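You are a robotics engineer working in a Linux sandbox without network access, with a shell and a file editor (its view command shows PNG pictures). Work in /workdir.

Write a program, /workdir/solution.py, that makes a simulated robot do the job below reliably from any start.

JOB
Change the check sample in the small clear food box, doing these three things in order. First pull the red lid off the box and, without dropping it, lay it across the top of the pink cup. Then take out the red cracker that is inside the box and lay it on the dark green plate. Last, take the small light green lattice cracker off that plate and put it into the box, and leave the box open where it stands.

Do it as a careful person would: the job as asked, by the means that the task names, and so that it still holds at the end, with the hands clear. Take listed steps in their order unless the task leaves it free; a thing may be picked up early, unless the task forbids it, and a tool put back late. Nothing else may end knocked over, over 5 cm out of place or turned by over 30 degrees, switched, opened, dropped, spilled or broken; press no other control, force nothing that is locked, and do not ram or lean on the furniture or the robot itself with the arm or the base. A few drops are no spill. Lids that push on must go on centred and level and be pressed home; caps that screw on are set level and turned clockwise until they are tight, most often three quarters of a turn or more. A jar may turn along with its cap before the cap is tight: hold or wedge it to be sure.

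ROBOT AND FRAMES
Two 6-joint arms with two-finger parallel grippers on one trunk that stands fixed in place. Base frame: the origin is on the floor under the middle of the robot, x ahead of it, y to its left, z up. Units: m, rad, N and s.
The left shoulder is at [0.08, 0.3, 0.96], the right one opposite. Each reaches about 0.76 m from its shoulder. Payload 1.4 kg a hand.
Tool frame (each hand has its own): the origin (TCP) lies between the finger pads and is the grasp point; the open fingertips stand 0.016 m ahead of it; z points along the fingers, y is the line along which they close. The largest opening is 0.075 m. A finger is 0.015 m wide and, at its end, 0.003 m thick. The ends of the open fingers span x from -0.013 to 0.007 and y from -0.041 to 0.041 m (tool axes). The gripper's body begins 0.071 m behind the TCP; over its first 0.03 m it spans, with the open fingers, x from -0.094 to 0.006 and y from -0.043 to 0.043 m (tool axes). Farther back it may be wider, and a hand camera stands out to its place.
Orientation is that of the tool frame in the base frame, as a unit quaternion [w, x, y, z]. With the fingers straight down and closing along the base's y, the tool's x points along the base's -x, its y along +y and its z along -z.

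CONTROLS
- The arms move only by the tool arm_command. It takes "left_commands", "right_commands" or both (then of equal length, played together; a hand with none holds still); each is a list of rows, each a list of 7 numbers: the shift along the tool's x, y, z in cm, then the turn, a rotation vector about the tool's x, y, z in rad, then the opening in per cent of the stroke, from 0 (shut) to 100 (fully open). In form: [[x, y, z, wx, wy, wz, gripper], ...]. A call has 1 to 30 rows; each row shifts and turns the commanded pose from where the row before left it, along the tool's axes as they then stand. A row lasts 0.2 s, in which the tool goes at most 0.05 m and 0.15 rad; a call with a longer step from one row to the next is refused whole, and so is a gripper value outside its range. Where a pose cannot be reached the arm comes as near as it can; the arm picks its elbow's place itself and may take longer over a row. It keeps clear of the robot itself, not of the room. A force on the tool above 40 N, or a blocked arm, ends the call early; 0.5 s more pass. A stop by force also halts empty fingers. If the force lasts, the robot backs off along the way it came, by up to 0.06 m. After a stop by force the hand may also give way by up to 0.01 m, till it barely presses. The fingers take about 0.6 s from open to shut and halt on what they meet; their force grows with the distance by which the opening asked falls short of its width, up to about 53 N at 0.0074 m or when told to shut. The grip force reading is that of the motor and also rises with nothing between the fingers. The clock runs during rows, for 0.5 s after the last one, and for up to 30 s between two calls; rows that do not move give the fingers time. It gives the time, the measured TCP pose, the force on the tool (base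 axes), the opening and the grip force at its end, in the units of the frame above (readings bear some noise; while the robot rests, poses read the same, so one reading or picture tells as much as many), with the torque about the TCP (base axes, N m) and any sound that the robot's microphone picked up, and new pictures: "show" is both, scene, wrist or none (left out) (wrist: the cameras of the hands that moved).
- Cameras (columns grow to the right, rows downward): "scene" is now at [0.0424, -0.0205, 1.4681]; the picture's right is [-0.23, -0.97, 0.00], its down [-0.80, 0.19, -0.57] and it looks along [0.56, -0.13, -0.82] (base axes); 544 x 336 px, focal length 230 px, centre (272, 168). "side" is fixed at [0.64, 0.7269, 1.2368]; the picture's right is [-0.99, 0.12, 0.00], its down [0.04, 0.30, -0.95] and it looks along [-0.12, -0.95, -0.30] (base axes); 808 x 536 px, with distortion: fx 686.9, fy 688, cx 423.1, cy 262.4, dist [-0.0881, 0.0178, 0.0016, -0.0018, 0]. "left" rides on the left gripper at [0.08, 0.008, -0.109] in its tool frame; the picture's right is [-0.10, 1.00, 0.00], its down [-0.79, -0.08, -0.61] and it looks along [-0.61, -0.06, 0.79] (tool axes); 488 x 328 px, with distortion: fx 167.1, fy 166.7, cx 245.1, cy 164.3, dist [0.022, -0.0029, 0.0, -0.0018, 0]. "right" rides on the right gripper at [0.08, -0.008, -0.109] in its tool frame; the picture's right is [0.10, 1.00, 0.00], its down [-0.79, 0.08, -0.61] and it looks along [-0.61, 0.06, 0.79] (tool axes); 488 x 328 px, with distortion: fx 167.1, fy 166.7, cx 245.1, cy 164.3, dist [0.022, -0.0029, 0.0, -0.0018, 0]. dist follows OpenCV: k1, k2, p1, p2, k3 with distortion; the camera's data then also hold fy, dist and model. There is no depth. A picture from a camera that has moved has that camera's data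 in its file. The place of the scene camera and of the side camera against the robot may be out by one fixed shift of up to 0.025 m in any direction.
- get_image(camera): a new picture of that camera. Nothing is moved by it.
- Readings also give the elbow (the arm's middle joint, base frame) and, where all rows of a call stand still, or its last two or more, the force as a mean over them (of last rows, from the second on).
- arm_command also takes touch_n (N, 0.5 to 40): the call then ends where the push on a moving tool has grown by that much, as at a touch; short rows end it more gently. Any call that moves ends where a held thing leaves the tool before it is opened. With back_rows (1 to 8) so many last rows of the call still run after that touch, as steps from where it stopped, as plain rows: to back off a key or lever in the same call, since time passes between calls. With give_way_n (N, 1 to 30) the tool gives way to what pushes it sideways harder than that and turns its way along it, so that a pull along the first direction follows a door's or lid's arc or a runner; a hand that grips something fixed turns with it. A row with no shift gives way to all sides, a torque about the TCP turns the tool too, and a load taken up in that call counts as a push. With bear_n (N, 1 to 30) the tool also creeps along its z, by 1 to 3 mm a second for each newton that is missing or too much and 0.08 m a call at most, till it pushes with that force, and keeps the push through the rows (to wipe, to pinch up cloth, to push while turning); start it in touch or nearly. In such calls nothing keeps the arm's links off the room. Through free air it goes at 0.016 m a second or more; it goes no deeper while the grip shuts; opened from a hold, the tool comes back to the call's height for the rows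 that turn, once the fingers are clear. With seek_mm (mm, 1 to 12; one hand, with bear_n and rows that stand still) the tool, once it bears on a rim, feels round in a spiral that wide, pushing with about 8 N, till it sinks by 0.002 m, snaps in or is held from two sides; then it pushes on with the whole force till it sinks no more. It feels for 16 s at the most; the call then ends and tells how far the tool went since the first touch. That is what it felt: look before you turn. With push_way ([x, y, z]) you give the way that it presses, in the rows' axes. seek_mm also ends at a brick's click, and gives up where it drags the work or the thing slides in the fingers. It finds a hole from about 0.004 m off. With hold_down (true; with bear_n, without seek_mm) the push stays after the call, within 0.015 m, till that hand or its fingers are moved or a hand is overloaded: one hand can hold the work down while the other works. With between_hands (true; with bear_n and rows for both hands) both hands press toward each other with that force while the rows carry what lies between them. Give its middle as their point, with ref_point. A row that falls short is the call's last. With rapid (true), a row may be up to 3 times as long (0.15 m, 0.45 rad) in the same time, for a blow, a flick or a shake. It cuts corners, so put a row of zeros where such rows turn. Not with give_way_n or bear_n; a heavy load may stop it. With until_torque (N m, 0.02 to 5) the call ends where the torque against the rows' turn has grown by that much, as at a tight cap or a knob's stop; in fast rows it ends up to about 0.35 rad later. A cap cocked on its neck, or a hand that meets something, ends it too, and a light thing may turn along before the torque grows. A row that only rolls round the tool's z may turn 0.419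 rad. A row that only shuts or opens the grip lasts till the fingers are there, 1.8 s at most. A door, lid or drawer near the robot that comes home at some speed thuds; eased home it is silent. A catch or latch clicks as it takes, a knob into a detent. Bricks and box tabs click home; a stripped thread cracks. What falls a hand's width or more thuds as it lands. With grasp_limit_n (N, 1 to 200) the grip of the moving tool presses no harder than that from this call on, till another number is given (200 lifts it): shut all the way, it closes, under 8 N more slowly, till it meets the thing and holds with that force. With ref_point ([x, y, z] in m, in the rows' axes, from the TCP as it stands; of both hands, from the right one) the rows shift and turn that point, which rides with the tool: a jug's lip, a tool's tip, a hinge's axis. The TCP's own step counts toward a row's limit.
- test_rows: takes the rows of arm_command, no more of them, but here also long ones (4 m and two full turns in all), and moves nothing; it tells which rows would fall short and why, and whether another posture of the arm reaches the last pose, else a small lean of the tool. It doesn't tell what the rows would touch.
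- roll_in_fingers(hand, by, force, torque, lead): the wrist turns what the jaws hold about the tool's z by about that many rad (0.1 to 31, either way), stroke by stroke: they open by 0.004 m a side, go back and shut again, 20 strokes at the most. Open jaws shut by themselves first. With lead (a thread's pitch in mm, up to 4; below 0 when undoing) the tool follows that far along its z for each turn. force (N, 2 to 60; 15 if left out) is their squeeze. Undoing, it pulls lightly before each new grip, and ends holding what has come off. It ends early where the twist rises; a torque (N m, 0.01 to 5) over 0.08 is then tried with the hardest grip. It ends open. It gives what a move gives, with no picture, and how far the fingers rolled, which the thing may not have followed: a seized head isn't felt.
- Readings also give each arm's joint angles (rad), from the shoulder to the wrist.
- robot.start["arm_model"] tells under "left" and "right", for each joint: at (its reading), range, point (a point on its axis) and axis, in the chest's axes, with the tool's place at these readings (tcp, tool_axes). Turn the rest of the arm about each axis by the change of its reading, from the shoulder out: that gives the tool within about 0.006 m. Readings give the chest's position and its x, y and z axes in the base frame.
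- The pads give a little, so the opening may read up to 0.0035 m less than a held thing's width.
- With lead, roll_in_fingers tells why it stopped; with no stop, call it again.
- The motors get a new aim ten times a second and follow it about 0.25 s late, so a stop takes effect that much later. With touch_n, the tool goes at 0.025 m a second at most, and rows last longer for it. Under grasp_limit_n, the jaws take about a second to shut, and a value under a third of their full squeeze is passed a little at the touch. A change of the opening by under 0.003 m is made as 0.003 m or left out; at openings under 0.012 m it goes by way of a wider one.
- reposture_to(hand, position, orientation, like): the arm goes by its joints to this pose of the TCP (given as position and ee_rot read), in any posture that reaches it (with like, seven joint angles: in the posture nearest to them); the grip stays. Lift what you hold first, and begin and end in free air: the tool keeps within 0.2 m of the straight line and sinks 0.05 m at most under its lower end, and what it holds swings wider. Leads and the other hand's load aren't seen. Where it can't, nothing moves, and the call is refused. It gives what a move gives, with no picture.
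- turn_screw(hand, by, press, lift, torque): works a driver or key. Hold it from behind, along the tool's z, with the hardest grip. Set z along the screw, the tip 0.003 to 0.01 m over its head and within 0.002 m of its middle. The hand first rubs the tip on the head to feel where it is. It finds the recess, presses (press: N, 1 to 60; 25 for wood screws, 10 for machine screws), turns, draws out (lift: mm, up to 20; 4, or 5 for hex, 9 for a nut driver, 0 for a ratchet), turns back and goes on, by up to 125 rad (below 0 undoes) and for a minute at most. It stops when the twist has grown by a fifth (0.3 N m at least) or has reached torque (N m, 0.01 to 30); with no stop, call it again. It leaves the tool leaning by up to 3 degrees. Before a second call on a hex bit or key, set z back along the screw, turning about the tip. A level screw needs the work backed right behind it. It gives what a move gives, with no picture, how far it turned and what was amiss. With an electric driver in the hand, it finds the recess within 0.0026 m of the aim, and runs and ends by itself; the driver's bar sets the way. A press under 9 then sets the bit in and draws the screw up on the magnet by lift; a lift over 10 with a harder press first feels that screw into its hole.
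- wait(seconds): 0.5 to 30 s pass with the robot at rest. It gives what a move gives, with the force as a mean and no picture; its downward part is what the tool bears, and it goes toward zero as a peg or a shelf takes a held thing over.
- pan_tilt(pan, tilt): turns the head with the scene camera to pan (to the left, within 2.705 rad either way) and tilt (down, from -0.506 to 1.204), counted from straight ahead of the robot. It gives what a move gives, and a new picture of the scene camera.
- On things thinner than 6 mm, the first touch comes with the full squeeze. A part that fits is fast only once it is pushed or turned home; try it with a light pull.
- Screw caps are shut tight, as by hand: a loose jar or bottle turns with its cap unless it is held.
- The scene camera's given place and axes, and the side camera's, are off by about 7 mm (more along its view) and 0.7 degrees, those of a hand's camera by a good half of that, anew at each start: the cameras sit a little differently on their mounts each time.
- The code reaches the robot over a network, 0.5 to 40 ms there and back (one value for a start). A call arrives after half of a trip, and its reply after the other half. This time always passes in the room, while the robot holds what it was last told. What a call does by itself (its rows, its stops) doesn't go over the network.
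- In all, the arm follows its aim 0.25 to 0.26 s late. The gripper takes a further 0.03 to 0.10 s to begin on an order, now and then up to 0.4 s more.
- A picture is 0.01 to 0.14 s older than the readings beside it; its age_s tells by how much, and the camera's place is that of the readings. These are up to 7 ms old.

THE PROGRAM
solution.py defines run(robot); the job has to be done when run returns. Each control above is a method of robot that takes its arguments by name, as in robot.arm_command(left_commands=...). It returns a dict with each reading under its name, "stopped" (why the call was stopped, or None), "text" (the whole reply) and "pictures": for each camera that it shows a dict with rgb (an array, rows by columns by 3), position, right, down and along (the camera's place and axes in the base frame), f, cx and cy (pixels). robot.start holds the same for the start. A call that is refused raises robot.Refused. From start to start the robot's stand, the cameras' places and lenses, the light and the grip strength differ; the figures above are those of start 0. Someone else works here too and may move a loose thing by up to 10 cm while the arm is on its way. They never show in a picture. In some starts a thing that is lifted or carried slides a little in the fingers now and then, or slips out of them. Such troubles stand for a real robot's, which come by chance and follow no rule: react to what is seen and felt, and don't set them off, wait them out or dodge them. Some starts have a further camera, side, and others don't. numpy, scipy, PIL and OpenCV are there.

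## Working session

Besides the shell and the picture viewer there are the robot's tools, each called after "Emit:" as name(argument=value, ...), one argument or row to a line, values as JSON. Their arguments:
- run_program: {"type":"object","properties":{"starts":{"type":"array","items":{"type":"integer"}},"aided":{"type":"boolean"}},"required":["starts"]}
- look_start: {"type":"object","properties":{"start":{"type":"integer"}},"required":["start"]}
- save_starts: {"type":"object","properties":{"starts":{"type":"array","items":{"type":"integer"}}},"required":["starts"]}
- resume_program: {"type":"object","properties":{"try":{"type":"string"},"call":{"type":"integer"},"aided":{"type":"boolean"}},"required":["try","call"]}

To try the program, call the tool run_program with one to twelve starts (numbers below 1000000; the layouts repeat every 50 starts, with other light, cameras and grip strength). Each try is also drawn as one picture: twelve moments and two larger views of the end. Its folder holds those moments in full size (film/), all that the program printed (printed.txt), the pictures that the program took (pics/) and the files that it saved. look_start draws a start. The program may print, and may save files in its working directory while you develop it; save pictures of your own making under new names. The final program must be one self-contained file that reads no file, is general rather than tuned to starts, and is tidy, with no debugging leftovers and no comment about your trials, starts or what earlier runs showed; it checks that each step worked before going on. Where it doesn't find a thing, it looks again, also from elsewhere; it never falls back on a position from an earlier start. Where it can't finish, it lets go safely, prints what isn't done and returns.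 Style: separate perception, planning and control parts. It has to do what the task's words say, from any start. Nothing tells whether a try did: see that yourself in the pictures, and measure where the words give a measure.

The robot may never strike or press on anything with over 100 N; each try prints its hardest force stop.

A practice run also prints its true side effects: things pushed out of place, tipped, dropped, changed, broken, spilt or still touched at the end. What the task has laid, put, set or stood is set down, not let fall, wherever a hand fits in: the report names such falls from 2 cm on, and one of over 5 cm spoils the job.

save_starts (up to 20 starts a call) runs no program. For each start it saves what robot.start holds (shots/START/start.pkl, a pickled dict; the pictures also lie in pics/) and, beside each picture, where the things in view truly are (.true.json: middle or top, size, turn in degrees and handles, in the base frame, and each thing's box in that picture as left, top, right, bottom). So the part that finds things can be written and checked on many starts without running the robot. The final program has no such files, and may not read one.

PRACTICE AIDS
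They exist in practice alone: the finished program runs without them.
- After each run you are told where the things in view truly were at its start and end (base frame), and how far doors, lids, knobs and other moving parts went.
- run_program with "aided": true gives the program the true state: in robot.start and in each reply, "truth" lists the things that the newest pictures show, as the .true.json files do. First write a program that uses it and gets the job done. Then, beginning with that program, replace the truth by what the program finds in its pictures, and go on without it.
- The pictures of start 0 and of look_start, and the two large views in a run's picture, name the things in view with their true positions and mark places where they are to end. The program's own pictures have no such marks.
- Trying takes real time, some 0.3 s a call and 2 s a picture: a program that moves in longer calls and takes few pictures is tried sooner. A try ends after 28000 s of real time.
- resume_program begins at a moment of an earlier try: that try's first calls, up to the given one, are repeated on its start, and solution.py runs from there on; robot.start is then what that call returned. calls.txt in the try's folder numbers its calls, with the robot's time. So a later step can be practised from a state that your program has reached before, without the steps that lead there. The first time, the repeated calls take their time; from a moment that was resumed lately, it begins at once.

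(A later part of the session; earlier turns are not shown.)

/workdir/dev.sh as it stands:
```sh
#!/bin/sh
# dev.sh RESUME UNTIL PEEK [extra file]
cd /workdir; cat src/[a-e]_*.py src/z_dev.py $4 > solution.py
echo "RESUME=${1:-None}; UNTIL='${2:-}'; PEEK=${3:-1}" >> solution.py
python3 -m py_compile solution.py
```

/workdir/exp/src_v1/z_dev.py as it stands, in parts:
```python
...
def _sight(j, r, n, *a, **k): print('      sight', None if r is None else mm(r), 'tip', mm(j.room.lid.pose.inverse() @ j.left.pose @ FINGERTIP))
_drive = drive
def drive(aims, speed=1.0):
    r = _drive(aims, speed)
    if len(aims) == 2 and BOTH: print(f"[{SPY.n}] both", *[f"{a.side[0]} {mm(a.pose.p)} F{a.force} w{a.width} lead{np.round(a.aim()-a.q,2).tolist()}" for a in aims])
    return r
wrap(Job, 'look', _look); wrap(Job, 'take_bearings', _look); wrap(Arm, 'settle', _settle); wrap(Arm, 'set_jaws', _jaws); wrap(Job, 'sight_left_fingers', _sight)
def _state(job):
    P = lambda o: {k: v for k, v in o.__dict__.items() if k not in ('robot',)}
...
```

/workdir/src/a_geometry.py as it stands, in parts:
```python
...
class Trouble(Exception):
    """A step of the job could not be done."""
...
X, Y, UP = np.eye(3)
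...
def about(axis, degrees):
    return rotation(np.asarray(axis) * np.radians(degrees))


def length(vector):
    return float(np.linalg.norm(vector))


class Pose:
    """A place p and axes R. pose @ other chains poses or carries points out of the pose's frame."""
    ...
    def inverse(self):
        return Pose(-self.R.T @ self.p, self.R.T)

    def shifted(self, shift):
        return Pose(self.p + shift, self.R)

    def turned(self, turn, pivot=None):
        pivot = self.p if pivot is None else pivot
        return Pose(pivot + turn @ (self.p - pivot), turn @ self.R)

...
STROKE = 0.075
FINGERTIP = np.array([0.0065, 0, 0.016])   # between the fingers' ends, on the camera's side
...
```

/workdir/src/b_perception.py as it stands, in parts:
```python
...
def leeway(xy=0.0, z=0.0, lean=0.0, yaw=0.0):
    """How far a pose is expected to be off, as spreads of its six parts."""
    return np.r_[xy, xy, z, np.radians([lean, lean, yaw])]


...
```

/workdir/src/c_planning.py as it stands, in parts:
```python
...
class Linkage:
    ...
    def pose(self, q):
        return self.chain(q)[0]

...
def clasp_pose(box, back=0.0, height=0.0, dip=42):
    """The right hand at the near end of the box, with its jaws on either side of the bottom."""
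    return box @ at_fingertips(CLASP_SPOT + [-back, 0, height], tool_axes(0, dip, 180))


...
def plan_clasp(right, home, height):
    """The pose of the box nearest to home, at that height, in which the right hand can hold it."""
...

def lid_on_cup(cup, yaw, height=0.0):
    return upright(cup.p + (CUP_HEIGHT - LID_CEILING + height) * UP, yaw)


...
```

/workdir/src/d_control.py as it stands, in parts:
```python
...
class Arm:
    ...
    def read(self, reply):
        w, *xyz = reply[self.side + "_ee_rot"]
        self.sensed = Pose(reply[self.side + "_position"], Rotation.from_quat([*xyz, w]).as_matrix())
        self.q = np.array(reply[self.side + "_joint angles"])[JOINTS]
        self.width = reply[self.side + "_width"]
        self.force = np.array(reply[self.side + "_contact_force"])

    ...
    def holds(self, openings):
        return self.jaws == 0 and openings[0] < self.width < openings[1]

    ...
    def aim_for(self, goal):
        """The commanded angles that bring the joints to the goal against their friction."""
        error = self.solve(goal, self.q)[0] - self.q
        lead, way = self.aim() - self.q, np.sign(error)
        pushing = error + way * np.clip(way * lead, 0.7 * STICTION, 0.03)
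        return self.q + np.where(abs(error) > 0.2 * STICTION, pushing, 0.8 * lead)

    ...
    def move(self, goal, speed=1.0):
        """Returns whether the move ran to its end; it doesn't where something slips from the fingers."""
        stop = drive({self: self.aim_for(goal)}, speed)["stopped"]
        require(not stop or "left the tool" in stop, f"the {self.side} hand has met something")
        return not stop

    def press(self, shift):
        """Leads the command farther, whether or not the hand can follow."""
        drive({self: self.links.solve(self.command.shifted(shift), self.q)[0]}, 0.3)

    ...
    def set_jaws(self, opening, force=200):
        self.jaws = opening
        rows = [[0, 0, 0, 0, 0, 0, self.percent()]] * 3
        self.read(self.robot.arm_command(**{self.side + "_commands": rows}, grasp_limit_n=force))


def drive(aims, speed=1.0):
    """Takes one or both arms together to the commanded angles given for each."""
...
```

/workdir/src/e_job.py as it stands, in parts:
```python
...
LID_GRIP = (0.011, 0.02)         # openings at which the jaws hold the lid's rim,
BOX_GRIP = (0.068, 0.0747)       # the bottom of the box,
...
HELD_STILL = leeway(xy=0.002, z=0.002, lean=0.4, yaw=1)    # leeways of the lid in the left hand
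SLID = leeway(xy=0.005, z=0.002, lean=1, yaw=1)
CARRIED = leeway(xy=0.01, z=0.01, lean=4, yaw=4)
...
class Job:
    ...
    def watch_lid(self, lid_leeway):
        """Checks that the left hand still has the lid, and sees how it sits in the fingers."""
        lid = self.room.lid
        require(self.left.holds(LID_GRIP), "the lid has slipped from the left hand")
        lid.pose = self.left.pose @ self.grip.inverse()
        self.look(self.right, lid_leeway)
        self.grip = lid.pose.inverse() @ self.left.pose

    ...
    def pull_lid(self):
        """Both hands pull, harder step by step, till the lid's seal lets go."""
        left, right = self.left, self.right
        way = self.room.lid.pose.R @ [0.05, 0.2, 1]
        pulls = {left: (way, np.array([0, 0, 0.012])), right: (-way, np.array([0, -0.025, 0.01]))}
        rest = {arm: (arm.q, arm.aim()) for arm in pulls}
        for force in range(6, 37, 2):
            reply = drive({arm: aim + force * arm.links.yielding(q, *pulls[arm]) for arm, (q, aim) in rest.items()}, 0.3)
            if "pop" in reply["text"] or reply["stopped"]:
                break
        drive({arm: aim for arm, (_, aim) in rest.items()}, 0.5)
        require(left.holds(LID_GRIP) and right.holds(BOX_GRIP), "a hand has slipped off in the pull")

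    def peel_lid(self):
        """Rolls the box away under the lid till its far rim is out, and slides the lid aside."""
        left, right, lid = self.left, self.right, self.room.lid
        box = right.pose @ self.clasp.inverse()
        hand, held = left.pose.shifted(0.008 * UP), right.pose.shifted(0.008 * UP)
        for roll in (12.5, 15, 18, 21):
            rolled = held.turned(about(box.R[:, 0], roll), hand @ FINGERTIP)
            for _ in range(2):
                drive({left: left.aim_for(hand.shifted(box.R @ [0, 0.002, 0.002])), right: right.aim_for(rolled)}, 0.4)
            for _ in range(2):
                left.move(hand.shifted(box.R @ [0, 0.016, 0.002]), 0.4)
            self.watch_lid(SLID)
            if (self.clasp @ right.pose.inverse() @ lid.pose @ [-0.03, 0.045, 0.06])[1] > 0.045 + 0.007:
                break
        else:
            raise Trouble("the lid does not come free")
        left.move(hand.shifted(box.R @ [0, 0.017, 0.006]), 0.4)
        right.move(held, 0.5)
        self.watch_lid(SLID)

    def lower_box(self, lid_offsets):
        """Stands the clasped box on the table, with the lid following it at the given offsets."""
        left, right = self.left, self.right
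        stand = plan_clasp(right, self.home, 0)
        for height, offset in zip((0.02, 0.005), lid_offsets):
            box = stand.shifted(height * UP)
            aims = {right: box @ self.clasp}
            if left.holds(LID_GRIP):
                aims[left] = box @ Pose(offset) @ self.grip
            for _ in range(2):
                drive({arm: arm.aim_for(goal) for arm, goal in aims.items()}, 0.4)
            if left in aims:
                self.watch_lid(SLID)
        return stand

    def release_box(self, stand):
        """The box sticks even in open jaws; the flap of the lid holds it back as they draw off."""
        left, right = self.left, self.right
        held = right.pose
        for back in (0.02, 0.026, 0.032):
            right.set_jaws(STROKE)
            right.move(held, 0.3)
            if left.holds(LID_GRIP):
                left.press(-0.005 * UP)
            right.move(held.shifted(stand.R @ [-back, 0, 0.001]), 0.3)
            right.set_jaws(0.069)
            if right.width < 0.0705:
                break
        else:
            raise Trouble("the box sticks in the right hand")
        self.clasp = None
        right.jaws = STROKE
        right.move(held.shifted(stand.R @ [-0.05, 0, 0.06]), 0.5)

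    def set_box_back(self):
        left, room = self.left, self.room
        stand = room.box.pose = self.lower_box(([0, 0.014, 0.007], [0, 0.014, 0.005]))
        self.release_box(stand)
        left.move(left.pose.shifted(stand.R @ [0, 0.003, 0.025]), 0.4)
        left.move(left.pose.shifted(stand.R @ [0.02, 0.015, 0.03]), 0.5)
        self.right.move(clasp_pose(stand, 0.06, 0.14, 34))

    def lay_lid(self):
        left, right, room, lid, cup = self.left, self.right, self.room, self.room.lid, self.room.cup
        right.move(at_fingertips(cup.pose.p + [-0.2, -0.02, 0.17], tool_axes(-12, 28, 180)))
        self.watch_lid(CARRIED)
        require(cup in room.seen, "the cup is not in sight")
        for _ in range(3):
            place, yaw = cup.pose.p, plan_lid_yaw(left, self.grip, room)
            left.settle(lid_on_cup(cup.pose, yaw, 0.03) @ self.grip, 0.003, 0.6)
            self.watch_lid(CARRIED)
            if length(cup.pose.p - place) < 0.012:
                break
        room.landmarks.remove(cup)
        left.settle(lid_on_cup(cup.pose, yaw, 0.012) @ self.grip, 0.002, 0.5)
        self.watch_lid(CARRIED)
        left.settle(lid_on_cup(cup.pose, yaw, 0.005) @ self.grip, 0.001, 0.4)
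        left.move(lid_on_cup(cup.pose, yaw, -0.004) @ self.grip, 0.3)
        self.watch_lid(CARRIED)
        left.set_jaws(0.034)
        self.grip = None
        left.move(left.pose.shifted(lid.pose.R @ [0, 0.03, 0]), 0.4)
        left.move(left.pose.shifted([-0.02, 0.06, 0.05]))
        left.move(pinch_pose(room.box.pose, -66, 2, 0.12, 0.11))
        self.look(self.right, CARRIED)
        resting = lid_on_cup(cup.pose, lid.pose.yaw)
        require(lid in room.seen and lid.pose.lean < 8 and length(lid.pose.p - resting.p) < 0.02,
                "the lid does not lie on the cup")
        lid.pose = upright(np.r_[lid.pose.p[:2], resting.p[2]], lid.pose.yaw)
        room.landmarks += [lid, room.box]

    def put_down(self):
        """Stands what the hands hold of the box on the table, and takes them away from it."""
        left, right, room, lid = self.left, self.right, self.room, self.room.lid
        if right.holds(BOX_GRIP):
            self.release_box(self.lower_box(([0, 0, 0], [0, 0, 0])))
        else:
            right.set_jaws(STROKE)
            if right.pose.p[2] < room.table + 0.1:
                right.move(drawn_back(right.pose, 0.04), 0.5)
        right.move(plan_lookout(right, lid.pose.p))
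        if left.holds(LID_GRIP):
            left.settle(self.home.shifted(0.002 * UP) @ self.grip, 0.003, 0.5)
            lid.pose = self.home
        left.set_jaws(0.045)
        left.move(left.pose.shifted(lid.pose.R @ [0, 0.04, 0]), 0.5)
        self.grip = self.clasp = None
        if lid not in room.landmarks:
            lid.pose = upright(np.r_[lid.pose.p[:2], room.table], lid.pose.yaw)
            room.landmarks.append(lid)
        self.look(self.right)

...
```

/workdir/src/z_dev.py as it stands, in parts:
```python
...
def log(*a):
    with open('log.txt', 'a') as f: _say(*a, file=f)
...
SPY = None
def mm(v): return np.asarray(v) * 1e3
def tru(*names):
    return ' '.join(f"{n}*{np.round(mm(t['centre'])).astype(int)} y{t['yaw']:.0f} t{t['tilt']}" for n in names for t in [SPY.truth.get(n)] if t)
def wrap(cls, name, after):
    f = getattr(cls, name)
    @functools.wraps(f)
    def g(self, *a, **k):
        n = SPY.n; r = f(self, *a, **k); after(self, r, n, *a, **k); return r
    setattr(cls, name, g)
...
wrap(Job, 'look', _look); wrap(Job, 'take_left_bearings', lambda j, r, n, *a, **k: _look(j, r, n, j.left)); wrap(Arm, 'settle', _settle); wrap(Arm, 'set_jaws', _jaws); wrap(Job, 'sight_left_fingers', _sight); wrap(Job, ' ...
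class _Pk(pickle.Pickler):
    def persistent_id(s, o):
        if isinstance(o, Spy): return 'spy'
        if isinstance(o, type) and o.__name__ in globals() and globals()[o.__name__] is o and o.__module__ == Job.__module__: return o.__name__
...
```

```bash
cd /workdir && for s in 1 7 8 0 9; do echo "--- $s"; sed -n '/== set_box_back/,/== lay_lid/p' runs/051_start$s/log.txt | cut -c1-190; done; ls runs/051_start7/film | head -20
```

```text
--- 1
== set_box_back call 65 t 66.5
[68] look r err [-0.4  3.5  5.7] [-1.9 -1.7  0.1] seen lp lid [452.9 141.7 883.3] y-6.0 t0.7 tip [-41.4 -17.8  -5.3] cup [625.3  46.2] lid*[453 143 881] y-6 t2
[71] look r err [-1.   3.8  5.9] [-2.  -1.7  0.3] seen lp lid [454.1 140.9 876.3] y-6.9 t0.2 tip [-41.3 -15.2  -4.3] cup [625.3  46.2] lid*[453 142 875] y-6 t1
[72] jaws r 0.075
[76] jaws r 0.0741
[77] jaws r 0.075
[81] jaws r 0.0741
[82] jaws r 0.075
[86] jaws r 0.0739
PRINT TROUBLE the box sticks in the right hand
end call 86 t 91.5
--- 7
== set_box_back call 69 t 68.8
[72] look r err [ 3.3 -7.   2.9] [ 1.6 -0.4  0.3] seen lp lid [461.4 136.4 889.2] y-5.5 t0.1 tip [-41.3 -14.7  -6.7] cup [646.2  40.5] lid*[455 145 883] y-5 t1
[75] look r err [ 3.2 -6.8  2.9] [ 1.6 -0.5  0.4] seen lp lid [461.2 134.5 880.8] y-6.4 t0.3 tip [-41.  -15.1  -6.6] cup [646.2  40.5] lid*[454 143 876] y-6 t1
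[76] jaws r 0.075
[80] jaws r 0.0742
[81] jaws r 0.075
[85] jaws r 0.0743
[86] jaws r 0.075
[90] jaws r 0.0743
PRINT TROUBLE the box sticks in the right hand
end call 90 t 94.2
--- 8
== set_box_back call 73 t 75.6
[76] look r err [-13.    1.3   0.6] [ 1.   0.1 -0.6] seen lp lid [495.6  97.5 885.8] y-13.1 t1.4 tip [-41.8 -18.6 -15.9] cup [654.6   4.4] lid*[507  96 886] y-13 t1
[79] look r err [-13.9   1.6   0.7] [ 0.7  0.1 -0.6] seen lp lid [495.7  95.7 881.4] y-13.9 t2.6 tip [-40.9 -17.2 -14.7] cup [654.6   4.4] lid*[505  95 883] y-14 t2
[80] jaws r 0.0749
[84] jaws r 0.0745
[85] jaws r 0.0749
[89] jaws r 0.0745
[90] jaws r 0.0749
[94] jaws r 0.0742
PRINT TROUBLE the box sticks in the right hand
end call 94 t 100.4
--- 0
== set_box_back call 69 t 68.6
[72] look r err [7.6 6.8 4.2] [-1.1 -0.3 -2.3] seen lp lid [504.2  41.2 888.5] y-16.0 t0.1 tip [-38.8   0.3   1.1] cup [669.1 -46.9] lid*[500  34 882] y-13 t2
[75] look r err [8.1 7.4 4.2] [-1.4 -0.3 -2.8] seen lp lid [504.6  43.  875.7] y-15.7 t0.3 tip [-39.3   0.1   2.3] cup [669.1 -46.9] lid*[499  37 870] y-12 t1
[76] jaws r 0.0749
[80] jaws r 0.0691
    lid*[535  65 915] y-8 t1 food box*[513  54 830] y-5 t0 red*[515  50 812] y-95 t0 green*[ 510 -180  814] y-90 t0 plastic cup*[660 -50 850] y-90 t0 side plate*[ 510 -180  810] y-90 t0
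== lay_lid call 85 t 86.0
--- 9
== set_box_back call 65 t 65.2
[68] look r err [-1.9 -8.2  2.9] [ 0.5 -1.5  0.4] seen lp lid [415.1  80.6 886.2] y-5.1 t0.5 tip [-41.6 -15.8  -6.1] cup [559.7 -15. ] lid*[413  94 884] y-4 t1
[71] look r err [-2.6 -7.6  2.4] [ 0.4 -1.6  0.5] seen lp lid [414.6  78.3 875.6] y-6.1 t0.6 tip [-41.7 -14.8  -4.6] cup [559.7 -15. ] lid*[412  93 875] y-5 t0
[72] jaws r 0.075
[76] jaws r 0.0741
[77] jaws r 0.075
[81] jaws r 0.0691
    lid*[423 106 915] y-6 t1 food box*[400  75 830] y-7 t0 red*[403  79 812] y-98 t0 green*[ 410 -130  814] y-90 t0 plastic cup*[560   0 850] y-90 t0 side plate*[ 410 -130  810] y-90 t0
== lay_lid call 86 t 89.2
00_0s.png
01_11s.png
02_16s.png
03_28s.png
04_37s.png
05_49s.png
06_51s.png
07_60s.png
08_69s.png
09_82s.png
10_87s.png
11_94s.png
```

View /workdir/runs/051_start7/film.png

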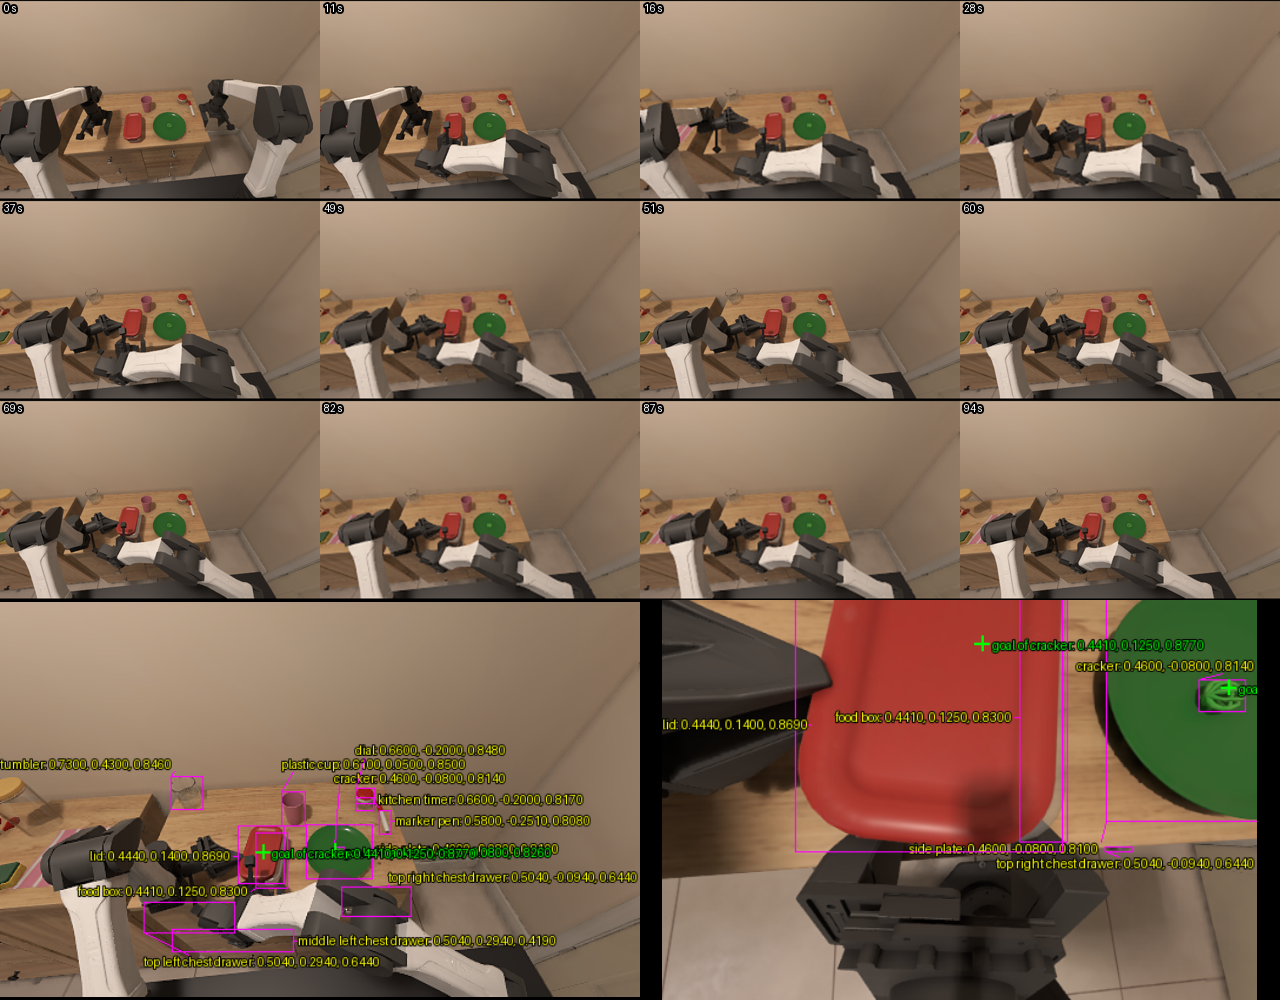

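```bash
cd /workdir && for s in 0 1 2 3 6 7 8 9; do echo "--- $s"; sed -n '/== pull_lid/,/== set_box/p' runs/051_start$s/log.txt | grep -v "^==" | cut -c1-175 | sed 's/ cup \[[^]]*\]//; s/ red\*.*//'; done; for s in 2 3 6; do echo "--- $s"; sed -n '/== set_box_back/,/== lay_lid/p' runs/051_start$s/log.txt | cut -c1-175| sed 's/ cup \[[^]]*\]//; s/ red\*.*//'; done
```

```text
--- 0
   ![58] heard: pop
    lid*[500  29 889] y-18 t3 food box*[501  29 857] y-18 t2
[65] look r err [0.3 8.1 6.2] [-1.1 -1.3 -1. ] seen l lid [508.2  47.6 903.8] y-18.8 t1.5 tip [-46.5   1.9  -3.4] lid*[502  39 891] y-17 t9
[68] look r err [7.2 6.5 4.9] [-0.8 -0.6 -1.8] seen lp lid [507.9  50.3 902.2] y-16.9 t1.4 tip [-40.8   1.5   1.3] lid*[503  44 895] y-15 t4
    lid*[503  44 895] y-15 t4 food box*[504  45 862] y-14 t3
--- 1
   ![54] heard: pop
    lid*[453 130 888] y-7 t2 food box*[453 130 856] y-7 t1
[61] look r err [-3.   4.4  6.5] [-2.2 -1.1  0.1] seen lp lid [455.8 145.5 901.5] y-7.9 t1.1 tip [-42.4  -5.2  -6.5] lid*[455 146 899] y-7 t3
[64] look r err [-0.4  4.   6. ] [-1.6 -1.9  0.3] seen lp lid [453.6 145.5 900.9] y-7.6 t0.5 tip [-40.7 -18.9  -6. ] lid*[453 146 898] y-7 t2
    lid*[453 146 898] y-7 t2 food box*[452 129 857] y-6 t1
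--- 2
   ![54] heard: pop
    lid*[503  79 888] y-11 t2 food box*[503  78 856] y-11 t2
[61] look r err [-2.1 10.  -6.9] [-9.4  1.1  2.7] seen lp lid [495.1 102.7 900.1] y-11.4 t1.3 tip [-40.1  -6.2 -10.3] lid*[506  95 899] y-10 t2
[64] look r err [-0.3  8.8 -6.4] [-9.   0.7  2.9] seen lp lid [494.  103.  900.2] y-11.2 t1.3 tip [-40.8 -20.7  -6. ] lid*[506  95 899] y-10 t2
    lid*[506  95 899] y-10 t2 food box*[502  76 859] y-10 t1
--- 3
   ![57] heard: pop
    lid*[433  83 885] y-9 t3 food box*[434  83 853] y-9 t2
[64] look r err [-7.5  1.9 -2.6] [-1.8  0.7 -0.6] seen lp lid [424.1 107.1 895.9] y-8.8 t1.6 tip [-41.2  -3.6  -5.1] lid*[435  99 892] y-8 t6
[67] look r err [-5.5  0.  -2.4] [-1.2 -0.1 -0.9] seen lp lid [423.8 106.7 900.6] y-9.0 t2.4 tip [-41.6 -21.6  -7.4] lid*[435  99 897] y-9 t6
    lid*[435  99 897] y-9 t6 food box*[434  81 855] y-8 t3
--- 6
   ![69] heard: pop
    lid*[500  32 890] y-16 t2 food box*[500  31 859] y-16 t2
[76] look r err [ 11.6 -13.   -0.8] [-0.1  4.1  1. ] seen lp lid [506.1  40.3 913.7] y-15.9 t2.2 tip [-42.6  -2.3 -10.5] lid*[503  46 902] y-16 t2
[79] look r err [ 11.2 -13.6   0.2] [-0.   4.   0.6] seen lp lid [505.5  41.7 911.5] y-15.5 t2.5 tip [-41.4 -19.   -6.6] lid*[503  46 899] y-16 t1
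    lid*[503  46 899] y-16 t1 food box*[498  30 859] y-15 t1
--- 7
   ![58] heard: pop
    lid*[454 130 891] y-8 t3 food box*[455 130 859] y-8 t2
[65] look r err [ 2.8 -5.8  4.7] [ 1.  -0.1  0.4] seen lp lid [462.9 139.1 905.4] y-8.3 t1.9 tip [-40.   -4.3  -6.5] lid*[456 147 899] y-8 t3
[68] look r err [ 3.9 -6.9  3.3] [ 1.6 -0.3  0.2] seen lp lid [462.  140.3 912.2] y-7.9 t2.8 tip [-40.6 -19.9  -9.5] lid*[456 148 906] y-8 t3
    lid*[456 148 906] y-8 t3 food box*[455 129 863] y-7 t1
--- 8
   stopped = stopped in row 3 (right hand): the arm was blocked; the commanded pose is now the measured one
   ![62] heard: pop
   ![62] stopped in row 3 (right hand): the arm was blocked; the commanded pose is now the measured one
    lid*[499  80 887] y-16 t3 food box*[500  80 855] y-16 t2
[69] look r err [-14.    3.4   1.9] [ 0.7  0.2 -0.4] seen lp lid [493.9  98.1 897.6] y-16.0 t1.0 tip [-40.7  -2.4  -7.5] lid*[505  95 896] y-16 t3
[72] look r err [-12.    1.8   1.9] [ 1.3 -0.1 -0.7] seen lp lid [493.   98.2 903.3] y-15.5 t1.5 tip [-43.2 -24.3 -16.6] lid*[504  96 902] y-16 t3
    lid*[504  96 902] y-16 t3 food box*[497  75 852] y-15 t1
--- 9
   ![54] heard: pop
    lid*[420  82 886] y-7 t3 food box*[421  82 855] y-6 t2
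[61] look r err [-3.3 -6.5  4.6] [-0.2 -1.2  0.2] seen lp lid [424.5  84.5 900.8] y-8.1 t2.0 tip [-41.5  -4.6  -7.9] lid*[421  97 898] y-7 t3
[64] look r err [-1.6 -7.5  2.8] [ 0.5 -1.4  0.2] seen lp lid [424.   85.1 899.2] y-7.6 t1.7 tip [-42.4 -18.4  -6.4] lid*[421  99 897] y-7 t2
    lid*[421  99 897] y-7 t2 food box*[420  82 856] y-6 t1
--- 2
== set_box_back call 65 t 64.4
[68] look r err [-1.5  8.8 -7.5] [-8.8  0.6  3. ] seen lp lid [493.5 101.8 882.9] y-9.0 t0.7 tip [-40.5 -17.4  -6.8] lid*[505  95 882] y-8 t1
[71] look r err [-1.4  8.6 -7.3] [-9.   0.6  3. ] seen lp lid [495. 101. 874.] y-8.7 t0.5 tip [-41.2 -15.3  -4.6] lid*[506  95 874] y-8 t1
[72] jaws r 0.0751
[76] jaws r 0.0741
[77] jaws r 0.0751
[81] jaws r 0.0741
[82] jaws r 0.0751
[86] jaws r 0.069
    lid*[522 102 910] y-8 t2 food box*[497  77 830] y-9 t0
== lay_lid call 91 t 94.7
--- 3
== set_box_back call 68 t 67.7
[71] look r err [-5.7 -1.2 -2.6] [-1.1 -0.1 -0.9] seen lp lid [415.6 101.  886. ] y-4.7 t0.8 tip [-42.1 -17.7  -6.5] lid*[428  94 882] y-4 t4
[74] look r err [-6.4 -0.3 -2.5] [-1.2 -0.2 -0.5] seen lp lid [415.7  98.4 876.6] y-5.9 t1.1 tip [-41.8 -16.4  -4.5] lid*[427  93 875] y-5 t2
[75] jaws r 0.075
[79] jaws r 0.069
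    lid*[446 107 919] y-5 t2 food box*[424  79 830] y-4 t0
== lay_lid call 84 t 85.2
--- 6
== set_box_back call 80 t 82.5
[83] look r err [ 11.6 -13.9  -1. ] [-0.3  3.1  1.2] seen lp lid [500.5  41.6 893.8] y-14.6 t1.4 tip [-37.5 -13.2  -7.6] lid*[500  47 883] y-13 t2
[86] look r err [ 11.3 -14.1  -1.3] [-0.3  3.8  0.8] seen lp lid [503.2  41.5 886. ] y-13.7 t0.4 tip [-41.8 -15.7  -5.3] lid*[501  47 876] y-14 t2
[87] jaws r 0.075
[91] jaws r 0.0739
[92] jaws r 0.075
[96] jaws r 0.069
    lid*[526  60 915] y-13 t2 food box*[499  30 830] y-13 t0
== lay_lid call 101 t 106.5
```

```bash
cd /workdir && python3 - <<'EOF'
def sub(f, a, b):
    s = open(f).read(); assert s.count(a) == 1, (f, a, s.count(a)); open(f, 'w').write(s.replace(a, b))
e='src/e_job.py'
s=open(e).read()
i=s.index('    def peel_lid'); j=s.index('    def lower_box')
s=s[:i]+'''    def peel_lid(self):
        """Rolls the box away under the lid till its far rim is out, slides the lid aside and rolls back."""
        left, right, lid = self.left, self.right, self.room.lid
        box = right.pose @ self.clasp.inverse()
        hand, held = left.pose.shifted(0.008 * UP), right.pose.shifted(0.008 * UP)
        for roll in (12.5, 16, 19, 22):
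            rolled = held.turned(about(box.R[:, 0], roll), hand @ FINGERTIP)
            for _ in range(2):
                drive({left: left.aim_for(hand.shifted(box.R @ [0, 0.002, 0.002])), right: right.aim_for(rolled)}, 0.4)
            for _ in range(2):
                left.move(hand.shifted(box.R @ [0, 0.016, 0.002]), 0.4)
            right.move(held, 0.5)
            self.watch_lid(SLID)
            if (self.clasp @ right.pose.inverse() @ lid.pose).p[1] > 0.009:
                return
        raise Trouble("the lid does not come free")

'''+s[j:]
open(e,'w').write(s)
sub(e, "SLID = leeway(xy=0.005, z=0.002, lean=1, yaw=1)", "SLID = leeway(xy=0.005, z=0.002, lean=2, yaw=1)")
sub(e, "self.lower_box(([0, 0.014, 0.007], [0, 0.014, 0.005]))", "self.lower_box(([0, 0.014, 0.009], [0, 0.014, 0.009]))")
sub(e, '''        for back in (0.02, 0.026, 0.032):
            right.set_jaws(STROKE)
            right.move(held, 0.3)
            if left.holds(LID_GRIP):
                left.press(-0.005 * UP)
''', '''        for back in (0.024, 0.036, 0.05):
            right.set_jaws(STROKE)
''')
EOF
cat > exp/p7.py <<'EOF'
def _peek(tag, j):
    SPY.get_image(camera='scene'); log('     ', tag, tru('lid', 'food box'), 'L', mm(j.left.sensed.p), 'R', mm(j.right.sensed.p))
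def release_box(self, stand):
    left, right = self.left, self.right
    held = right.pose; _peek('down', self)
    for back in (0.024, 0.036, 0.05):
        right.set_jaws(STROKE); _peek('open', self)
        right.move(held.shifted(stand.R @ [-back, 0, 0.001]), 0.3); left.read(SPY.wait(seconds=0.5)); _peek('back', self)
        right.set_jaws(0.069)
        if right.width < 0.0705: break
    else: raise Trouble("the box sticks in the right hand")
    self.clasp = None
    right.jaws = STROKE
    right.move(held.shifted(stand.R @ [-0.05, 0, 0.06]), 0.5); _peek('off', self)
Job.release_box = release_box
EOF
./dev.sh None lay_lid 1 exp/p7.py
```

```text
(no output)
```

Emit:
run_program(
  starts=[0,1,7,8],
  aided=true,
)

```text
start 0: the program ran to its end; ended at 80 s after 83 calls; force stops 0; side effects: food box/cap is still touched; picture: runs/052_start0/film.png
truly, at the start (base frame, m): food box middle [0.5, 0.03, 0.83], turned 0.0 degrees; cracker middle [0.5, 0.03, 0.812], turned -90.0 degrees; side plate middle [0.51, -0.18, 0.81], turned -90.0 degrees; cracker middle [0.51, -0.18, 0.814], turned -90.0 degrees; marker pen middle [0.63, -0.351, 0.808], turned -90.0 degrees; lid middle [0.5, 0.03, 0.859], turned 0.0 degrees; marker cap middle [0.682, -0.351, 0.809], turned -90.0 degrees; top left chest drawer middle [0.554, 0.194, 0.644], slid to 0.0 (shut 0.0, open 0.343); top right chest drawer middle [0.554, -0.194, 0.644], slid to 0.0 (shut 0.0, open 0.343); dial middle [0.71, -0.3, 0.848], turned to 0.0 degrees (shut 0.0, open 355.0); kitchen timer middle [0.71, -0.3, 0.817], turned -90.0 degrees; plastic cup middle [0.66, -0.05, 0.85], turned -90.0 degrees; tumbler middle [0.78, 0.33, 0.846], turned -90.0 degrees; dish cloth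 middle [0.582, 0.638, 0.801], its own corners [[0.478, 0.747, 0.801], [0.472, 0.54, 0.801], [0.681, 0.533, 0.801], [0.686, 0.74, 0.802]], 100% lying open
truly, at the end (base frame, m): food box middle [0.501, 0.024, 0.83], turned -17.0 degrees; cracker middle [0.501, 0.022, 0.812], turned -106.0 degrees; side plate middle [0.51, -0.18, 0.81], turned -90.0 degrees; cracker middle [0.51, -0.18, 0.814], turned -90.0 degrees; lid middle [0.526, 0.053, 0.918], turned -16.0 degrees; plastic cup middle [0.66, -0.05, 0.85], turned -90.0 degrees; top left chest drawer middle [0.554, 0.194, 0.644], slid to 0.0 (shut 0.0, open 0.343); tumbler middle [0.78, 0.33, 0.846], turned -90.0 degrees; top right chest drawer middle [0.554, -0.194, 0.644], slid to 0.0 (shut 0.0, open 0.343)
truly, parts that move: top left chest drawer slides from 0 (shut) to 343 (open) mm: 0 at the start, 0 to 0 on the way, 0 at the end; top right chest drawer slides from 0 (shut) to 343 (open) mm: 0 at the start, 0 to 0 on the way, 0 at the end; dial turns from 0 (shut) to 355 (open) degrees: 0 at the start, 0 to 0 on the way, 0 at the end; middle left chest drawer slides from 0 (shut) to 343 (open) mm: 0 at the start, 0 to 0 on the way, 0 at the end

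start 1: the program ran to its end; ended at 81 s after 84 calls; force stops 0; side effects: food box/cap is still touched; picture: runs/052_start1/film.png
truly, at the start (base frame, m): food box middle [0.45, 0.13, 0.83], turned 0.0 degrees; cracker middle [0.45, 0.13, 0.812], turned -90.0 degrees; side plate middle [0.46, -0.08, 0.81], turned -90.0 degrees; cracker middle [0.46, -0.08, 0.814], turned -90.0 degrees; lid middle [0.45, 0.13, 0.859], turned 0.0 degrees; marker pen middle [0.58, -0.251, 0.808], turned -90.0 degrees; marker cap middle [0.632, -0.251, 0.809], turned -90.0 degrees; top left chest drawer middle [0.504, 0.294, 0.644], slid to 0.0 (shut 0.0, open 0.343); dial middle [0.66, -0.2, 0.848], turned to 0.0 degrees (shut 0.0, open 355.0); kitchen timer middle [0.66, -0.2, 0.817], turned -90.0 degrees; plastic cup middle [0.61, 0.05, 0.85], turned -90.0 degrees; top right chest drawer middle [0.504, -0.094, 0.644], slid to 0.0 (shut 0.0, open 0.343); tumbler middle [0.73, 0.43, 0.846], turned -90.0 degrees
truly, at the end (base frame, m): food box middle [0.441, 0.124, 0.83], turned -5.0 degrees; cracker middle [0.442, 0.12, 0.812], turned -95.0 degrees; side plate middle [0.46, -0.08, 0.81], turned -90.0 degrees; cracker middle [0.46, -0.08, 0.814], turned -90.0 degrees; lid middle [0.464, 0.155, 0.92], turned -6.0 degrees; plastic cup middle [0.61, 0.05, 0.85], turned -90.0 degrees; top left chest drawer middle [0.504, 0.294, 0.644], slid to 0.0 (shut 0.0, open 0.343); tumbler middle [0.73, 0.43, 0.846], turned -90.0 degrees; top right chest drawer middle [0.504, -0.094, 0.644], slid to 0.0 (shut 0.0, open 0.343)
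truly, parts that move: top left chest drawer slides from 0 (shut) to 343 (open) mm: 0 at the start, 0 to 0 on the way, 0 at the end; dial turns from 0 (shut) to 355 (open) degrees: 0 at the start, 0 to 0 on the way, 0 at the end; top right chest drawer slides from 0 (shut) to 343 (open) mm: 0 at the start, 0 to 0 on the way, 0 at the end; middle left chest drawer slides from 0 (shut) to 343 (open) mm: 0 at the start, 0 to 0 on the way, 0 at the end

start 7: the program ran to its end; ended at 82 s after 85 calls; force stops 0; side effects: food box/cap is still touched; picture: runs/052_start7/film.png
truly, at the start (base frame, m): food box middle [0.45, 0.13, 0.83], turned 0.0 degrees; cracker middle [0.45, 0.13, 0.812], turned -90.0 degrees; side plate middle [0.46, -0.08, 0.81], turned -90.0 degrees; cracker middle [0.46, -0.08, 0.814], turned -90.0 degrees; lid middle [0.45, 0.13, 0.859], turned 0.0 degrees; marker pen middle [0.58, -0.251, 0.808], turned -90.0 degrees; marker cap middle [0.632, -0.251, 0.809], turned -90.0 degrees; top left chest drawer middle [0.504, 0.294, 0.644], slid to 0.0 (shut 0.0, open 0.343); dial middle [0.66, -0.2, 0.848], turned to 0.0 degrees (shut 0.0, open 355.0); kitchen timer middle [0.66, -0.2, 0.817], turned -90.0 degrees; plastic cup middle [0.61, 0.05, 0.85], turned -90.0 degrees; top right chest drawer middle [0.504, -0.094, 0.644], slid to 0.0 (shut 0.0, open 0.343); tumbler middle [0.73, 0.43, 0.846], turned -90.0 degrees
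truly, at the end (base frame, m): food box middle [0.451, 0.125, 0.83], turned -6.0 degrees; cracker middle [0.451, 0.123, 0.812], turned -96.0 degrees; side plate middle [0.46, -0.08, 0.81], turned -90.0 degrees; cracker middle [0.46, -0.08, 0.814], turned -90.0 degrees; lid middle [0.473, 0.159, 0.922], turned -6.0 degrees; plastic cup middle [0.61, 0.05, 0.85], turned -90.0 degrees; top left chest drawer middle [0.504, 0.294, 0.644], slid to 0.0 (shut 0.0, open 0.343); tumbler middle [0.73, 0.43, 0.846], turned -90.0 degrees; top right chest drawer middle [0.504, -0.094, 0.644], slid to 0.0 (shut 0.0, open 0.343)
truly, parts that move: top left chest drawer slides from 0 (shut) to 343 (open) mm: 0 at the start, 0 to 0 on the way, 0 at the end; dial turns from 0 (shut) to 355 (open) degrees: 0 at the start, 0 to 0 on the way, 0 at the end; top right chest drawer slides from 0 (shut) to 343 (open) mm: 0 at the start, 0 to 0 on the way, 0 at the end; middle left chest drawer slides from 0 (shut) to 343 (open) mm: 0 at the start, 0 to 0 on the way, 0 at the end

start 8: the program ran to its end; ended at 91 s after 92 calls; force stops 0; side effects: food box is still touched; food box/cap is still touched; picture: runs/052_start8/film.png
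truly, at the start (base frame, m): food box middle [0.5, 0.08, 0.83], turned 0.0 degrees; cracker middle [0.5, 0.08, 0.812], turned -90.0 degrees; side plate middle [0.51, -0.13, 0.81], turned -90.0 degrees; cracker middle [0.51, -0.13, 0.814], turned -90.0 degrees; marker pen middle [0.63, -0.301, 0.808], turned -90.0 degrees; lid middle [0.5, 0.08, 0.859], turned 0.0 degrees; top left chest drawer middle [0.554, 0.244, 0.644], slid to 0.0 (shut 0.0, open 0.343); marker cap middle [0.682, -0.301, 0.809], turned -90.0 degrees; dial middle [0.71, -0.25, 0.848], turned to 0.0 degrees (shut 0.0, open 355.0); kitchen timer middle [0.71, -0.25, 0.817], turned -90.0 degrees; top right chest drawer middle [0.554, -0.144, 0.644], slid to 0.0 (shut 0.0, open 0.343); tumbler middle [0.78, 0.38, 0.846], turned -90.0 degrees; plastic cup middle [0.66, 0.0, 0.85], turned -90.0 degrees; dish cloth middle [0.582, 0.688, 0.801], its own corners [[0.478, 0.797, 0.801], [0.472, 0.59, 0.801], [0.681, 0.583, 0.801], [0.686, 0.79, 0.802]], 100% lying open
truly, at the end (base frame, m): food box middle [0.456, 0.083, 0.833], turned -16.0 degrees; cracker middle [0.459, 0.078, 0.815], turned -108.0 degrees; side plate middle [0.51, -0.13, 0.81], turned -90.0 degrees; cracker middle [0.51, -0.13, 0.814], turned -90.0 degrees; lid middle [0.506, 0.094, 0.878], turned -15.0 degrees; plastic cup middle [0.66, 0.0, 0.85], turned -90.0 degrees; top left chest drawer middle [0.554, 0.244, 0.644], slid to 0.0 (shut 0.0, open 0.343); top right chest drawer middle [0.554, -0.144, 0.644], slid to 0.0 (shut 0.0, open 0.343); tumbler middle [0.78, 0.38, 0.846], turned -90.0 degrees
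truly, parts that move: top left chest drawer slides from 0 (shut) to 343 (open) mm: 0 at the start, 0 to 0 on the way, 0 at the end; dial turns from 0 (shut) to 355 (open) degrees: 0 at the start, 0 to 0 on the way, 0 at the end; top right chest drawer slides from 0 (shut) to 343 (open) mm: 0 at the start, 0 to 0 on the way, 0 at the end; middle left chest drawer slides from 0 (shut) to 343 (open) mm: 0 at the start, 0 to 0 on the way, 0 at the end
TROUBLE the box sticks in the right hand
```

```bash
cd /workdir && for s in 0 1 7 8; do echo "--- $s"; sed -n '/== pull_lid/,$p' runs/052_start$s/log.txt | cut -c1-175| sed 's/ cup \[[^]]*\]//; s/ red\*.*//'; done
```

```text
--- 0
== pull_lid call 51 t 48.6
   ![55] heard: pop
    lid*[498  29 888] y-19 t2 food box*[499  29 857] y-18 t3
== peel_lid call 57 t 56.6
[63] look r err [3.9 2.4 3.6] [-1.1 -0.5 -0.5] seen lp lid [503.5  50.6 905.3] y-19.0 t2.5 tip [-40.9 -19.8  -7.2] lid*[503  45 899] y-18 t3
    lid*[503  45 899] y-18 t3 food box*[498  28 858] y-18 t1
== set_box_back call 64 t 64.1
[67] look r err [3.  2.6 3.6] [-0.9 -0.3 -0.4] seen lp lid [506.8  49.2 891.5] y-16.2 t0.8 tip [-39.4 -16.7  -9. ] lid*[506  44 884] y-16 t1
[70] look r err [2.7 2.7 4.7] [-0.9 -0.3 -0.3] seen lp lid [508.7  48.  883.3] y-16.1 t0.3 tip [-39.8 -14.6  -5.8] lid*[508  44 877] y-16 t1
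      down lid*[508  44 877] y-16 t1 food box*[503  29 838] y-16 t1 L [496.3  92.8 872.3] R [448.1  46.7 819.7]
[72] jaws r 0.0749
      open lid*[509  43 874] y-15 t1 food box*[504  28 833] y-16 t2 L [496.3  92.8 872.3] R [447.6  47.1 820.3]
      back lid*[506  40 871] y-16 t0 food box*[500  24 830] y-17 t0 L [494.9  91.1 867.7] R [428.9  51.3 820.6]
[77] jaws r 0.0691
      off lid*[506  40 871] y-16 t0 food box*[501  24 830] y-17 t0 L [494.9  91.1 867.7] R [397.7  59.7 876.2]
    lid*[526  53 918] y-16 t1 food box*[501  24 830] y-17 t0
end call 83 t 80.4
--- 1
== pull_lid call 46 t 44.3
   ![50] heard: pop
    lid*[449 128 889] y-8 t3 food box*[450 128 857] y-8 t2
== peel_lid call 52 t 52.8
[58] look r err [-2.7  4.   5.7] [-1.6 -2.   0.8] seen lp lid [448.8 141.7 900.7] y-8.9 t1.5 tip [-40.7 -19.8  -7.4] lid*[451 144 899] y-8 t3
    lid*[451 144 899] y-8 t3 food box*[449 125 857] y-8 t0
== set_box_back call 59 t 60.3
[62] look r err [-3.4  4.4  4.9] [-1.8 -1.9  0.4] seen lp lid [452.4 141.9 883.9] y-3.6 t2.1 tip [-42.8 -17.6  -6.7] lid*[453 144 882] y-3 t2
[65] look r err [-3.9  4.7  5.1] [-2.1 -1.9  0.4] seen lp lid [452.7 141.  877.7] y-5.0 t1.8 tip [-42.2 -16.9  -5.6] lid*[453 143 877] y-5 t1
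      down lid*[453 143 877] y-5 t1 food box*[452 128 837] y-4 t0 L [420.7 209.7 875.7] R [397.7 126.5 812.9]
[67] jaws r 0.075
      open lid*[453 143 872] y-4 t1 food box*[452 129 833] y-4 t1 L [420.7 209.7 875.7] R [398.3 127.3 813. ]
      back lid*[443 140 871] y-7 t1 food box*[440 124 832] y-5 t1 L [412.4 207.3 871. ] R [382.4 125.4 813.7]
[72] jaws r 0.0739
[73] jaws r 0.075
      open lid*[443 140 870] y-6 t1 food box*[440 124 831] y-5 t0 L [412.4 207.3 871. ] R [377.3 125.9 813.6]
      back lid*[443 140 870] y-6 t1 food box*[440 124 831] y-5 t0 L [412.7 207.7 870.5] R [360.7 129.3 814. ]
[78] jaws r 0.0691
      off lid*[444 140 870] y-6 t1 food box*[441 124 831] y-5 t0 L [412.7 207.7 870.5] R [345.  129.6 870.6]
    lid*[464 155 920] y-6 t2 food box*[441 124 830] y-5 t0
end call 84 t 81.3
--- 7
== pull_lid call 54 t 51.2
   ![57] heard: pop
    lid*[452 130 886] y-8 t3 food box*[453 130 855] y-8 t3
== peel_lid call 59 t 58.0
[65] look r err [ 2.7 -6.9  1.7] [ 1.5 -0.3  0.5] seen lp lid [459.7 137.3 901.5] y-7.9 t2.0 tip [-40.9 -16.4  -4.3] lid*[454 145 897] y-8 t3
    lid*[454 145 897] y-8 t3 food box*[453 130 856] y-8 t1
== set_box_back call 66 t 65.5
[69] look r err [ 2.3 -6.4  2.6] [ 1.7 -0.4  0.5] seen lp lid [461.8 135.3 889. ] y-5.9 t0.9 tip [-41.5 -12.9  -3.7] lid*[456 144 883] y-6 t1
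[72] look r err [ 1.9 -6.4  2.7] [ 1.7 -0.3  0.6] seen lp lid [462.2 134.6 877.7] y-6.1 t1.4 tip [-41.4 -15.5  -3.1] lid*[456 144 872] y-6 t2
      down lid*[456 144 872] y-6 t2 food box*[453 130 833] y-6 t1 L [419.8 208.7 877.8] R [401.2 133.2 818.6]
[74] jaws r 0.075
      open lid*[456 144 872] y-6 t2 food box*[454 130 832] y-6 t1 L [419.8 208.7 877.8] R [401.7 133.4 819. ]
      back lid*[454 143 872] y-6 t2 food box*[451 125 830] y-6 t0 L [418.7 208.3 877.4] R [380.3 133.8 820.1]
[79] jaws r 0.069
      off lid*[454 143 872] y-6 t2 food box*[451 125 830] y-6 t0 L [418.7 208.3 877.4] R [351.1 137.9 878.2]
    lid*[473 159 922] y-6 t2 food box*[451 125 830] y-6 t0
end call 85 t 81.7
--- 8
== pull_lid call 53 t 53.0
   stopped = stopped in row 3 (right hand): the arm was blocked; the commanded pose is now the measured one
   ![58] heard: pop
   ![58] stopped in row 3 (right hand): the arm was blocked; the commanded pose is now the measured one
    lid*[503  83 887] y-16 t3 food box*[504  83 855] y-16 t2
== peel_lid call 60 t 61.9
[66] look r err [-14.5   0.5   1.4] [ 0.9 -0.1  0. ] seen lp lid [493.5  98.3 898.7] y-15.6 t1.5 tip [-42.5 -21.4 -12.6] lid*[507  97 899] y-16 t3
    lid*[507  97 899] y-16 t3 food box*[501  79 851] y-16 t1
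== set_box_back call 67 t 69.6
[70] look r err [-15.   -0.2  -0.1] [ 0.6  0.1 -0.3] seen lp lid [496.   97.2 887.2] y-12.5 t1.3 tip [-45.  -21.1 -14.8] lid*[509  97 887] y-13 t1
[73] look r err [-15.4  -0.4  -0.6] [ 0.5  0.2 -0.6] seen lp lid [497.8  96.2 882.5] y-12.6 t0.9 tip [-45.  -18.6 -14.2] lid*[510  96 883] y-14 t3
      down lid*[510  96 883] y-14 t3 food box*[501  79 839] y-13 t1 L [484.3 157.6 881.8] R [449.   91.4 816.5]
[75] jaws r 0.0749
      open lid*[510  95 880] y-14 t2 food box*[501  78 837] y-14 t3 L [484.3 157.6 881.8] R [448.2  91.  816.6]
      back lid*[508  94 879] y-14 t2 food box*[490  74 836] y-16 t4 L [482.9 156.5 877.9] R [435.2  89.6 816.2]
[80] jaws r 0.0742
[81] jaws r 0.0749
      open lid*[508  94 878] y-14 t1 food box*[489  74 835] y-16 t4 L [482.9 156.5 877.9] R [434.6  89.8 816.6]
      back lid*[507  94 878] y-15 t2 food box*[471  77 833] y-16 t5 L [482.2 156.5 877.2] R [415.4  92.7 817.9]
[86] jaws r 0.0745
[87] jaws r 0.0749
      open lid*[507  94 878] y-15 t2 food box*[470  77 834] y-16 t6 L [482.2 156.5 877.2] R [413.8  92.1 817.6]
      back lid*[506  94 878] y-15 t2 food box*[456  83 833] y-16 t5 L [481.8 156.4 877.1] R [400.3  98.5 817.1]
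[92] jaws r 0.0742
PRINT TROUBLE the box sticks in the right hand
end call 92 t 90.7
```

```bash
cd /workdir && python3 - <<'EOF'
def sub(f, a, b):
    s = open(f).read(); assert s.count(a) == 1, (f, a, s.count(a)); open(f, 'w').write(s.replace(a, b))
e='src/e_job.py'; c='src/c_planning.py'
s=open(e).read()
i=s.index('    def lower_box'); j=s.index('    def lay_lid')
s=s[:i]+'''    def carry_box(self, box, lid_offset):
        """Takes the clasped box to a pose, and the lid along with it."""
        left, right = self.left, self.right
        aims = {right: box @ self.clasp}
        if left.holds(LID_GRIP):
            aims[left] = box @ lid_offset @ self.grip
        for _ in range(2):
            drive({arm: arm.aim_for(goal) for arm, goal in aims.items()}, 0.4)
        if left in aims:
            self.watch_lid(SLID)

    def draw_off(self, stand):
        """Opens the right hand and draws it back. Returns whether the box, which tends to stick, stayed."""
        right, held = self.right, self.right.pose
        for back in (0.028, 0.04):
            right.set_jaws(STROKE)
            right.move(held.shifted(stand.R @ [-back, 0, 0.001]), 0.3)
            right.set_jaws(0.069)
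            if right.width < 0.0705:
                right.jaws = STROKE
                right.move(held.shifted(stand.R @ [-0.05, 0, 0.06]), 0.5)
                return True
        right.set_jaws(0)
        return False

    def stand_box(self, lid_offsets):
        """Stands the clasped box at its home. The lid's flap holds it back while the right hand lets go."""
        stand = self.room.box.pose = plan_clasp(self.right, self.home, 0)
        for offset in lid_offsets:
            for height in (0.016, 0.005):
                self.carry_box(stand @ Pose([0.005, 0, height]), offset)
            if self.draw_off(stand):
                self.clasp = None
                return stand
        raise Trouble("the box sticks in the right hand")

    def set_box_back(self):
        left = self.left
        stand = self.stand_box([lid_as_hook(reach) for reach in (0.005, 0.008, 0.011)])
        left.move(left.pose.shifted(stand.R @ [0, 0.003, 0.025]), 0.4)
        left.move(left.pose.shifted(stand.R @ [0.02, 0.015, 0.03]), 0.5)
        self.right.move(clasp_pose(stand, 0.06, 0.14, 34))

'''+s[j:]
open(e,'w').write(s)
sub(e, "self.release_box(self.lower_box(([0, 0, 0], [0, 0, 0])))", "self.stand_box([Pose()] * 2)")
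sub(e, '''            if "pop" in reply["text"] or reply["stopped"]:
''', '''            if "pop" in reply["text"] or not (left.holds(LID_GRIP) and right.holds(BOX_GRIP)):
''')
sub(c, '''def lid_on_cup''', '''def lid_as_hook(reach):
    """The lid askew on the open box, with its near flap hanging down a little before the box's end."""
    return Pose([-reach, 0.011, 0.012 - 0.6 * reach]).turned(about(Y, -5), np.array([-0.07, 0, 0.06]))


def lid_on_cup''')
z='src/z_dev.py'
sub(z, "class _Pk(", '''_drive = drive
def drive(aims, speed=1.0):
    r = _drive(aims, speed)
    if len(aims) == 2 and speed == 0.3:
        a, b = aims; log('      pull', mm(b.sensed.p - a.sensed.p), mm([length(h.command.p - h.sensed.p) for h in aims]), a.force, b.force)
    return r
class _Pk(''')
s=open('exp/p7.py').read()
open('exp/p7.py','w').write('''def _peek(j, r, n, *a):
    SPY.get_image(camera='scene'); log('     ', r, tru('lid', 'food box'), 'L', mm(j.left.sensed.p), 'R', mm(j.right.sensed.p))
wrap(Job, 'carry_box', _peek); wrap(Job, 'draw_off', _peek)
''')
EOF
./dev.sh None lay_lid 1 exp/p7.py
```

```text
(no output)
```

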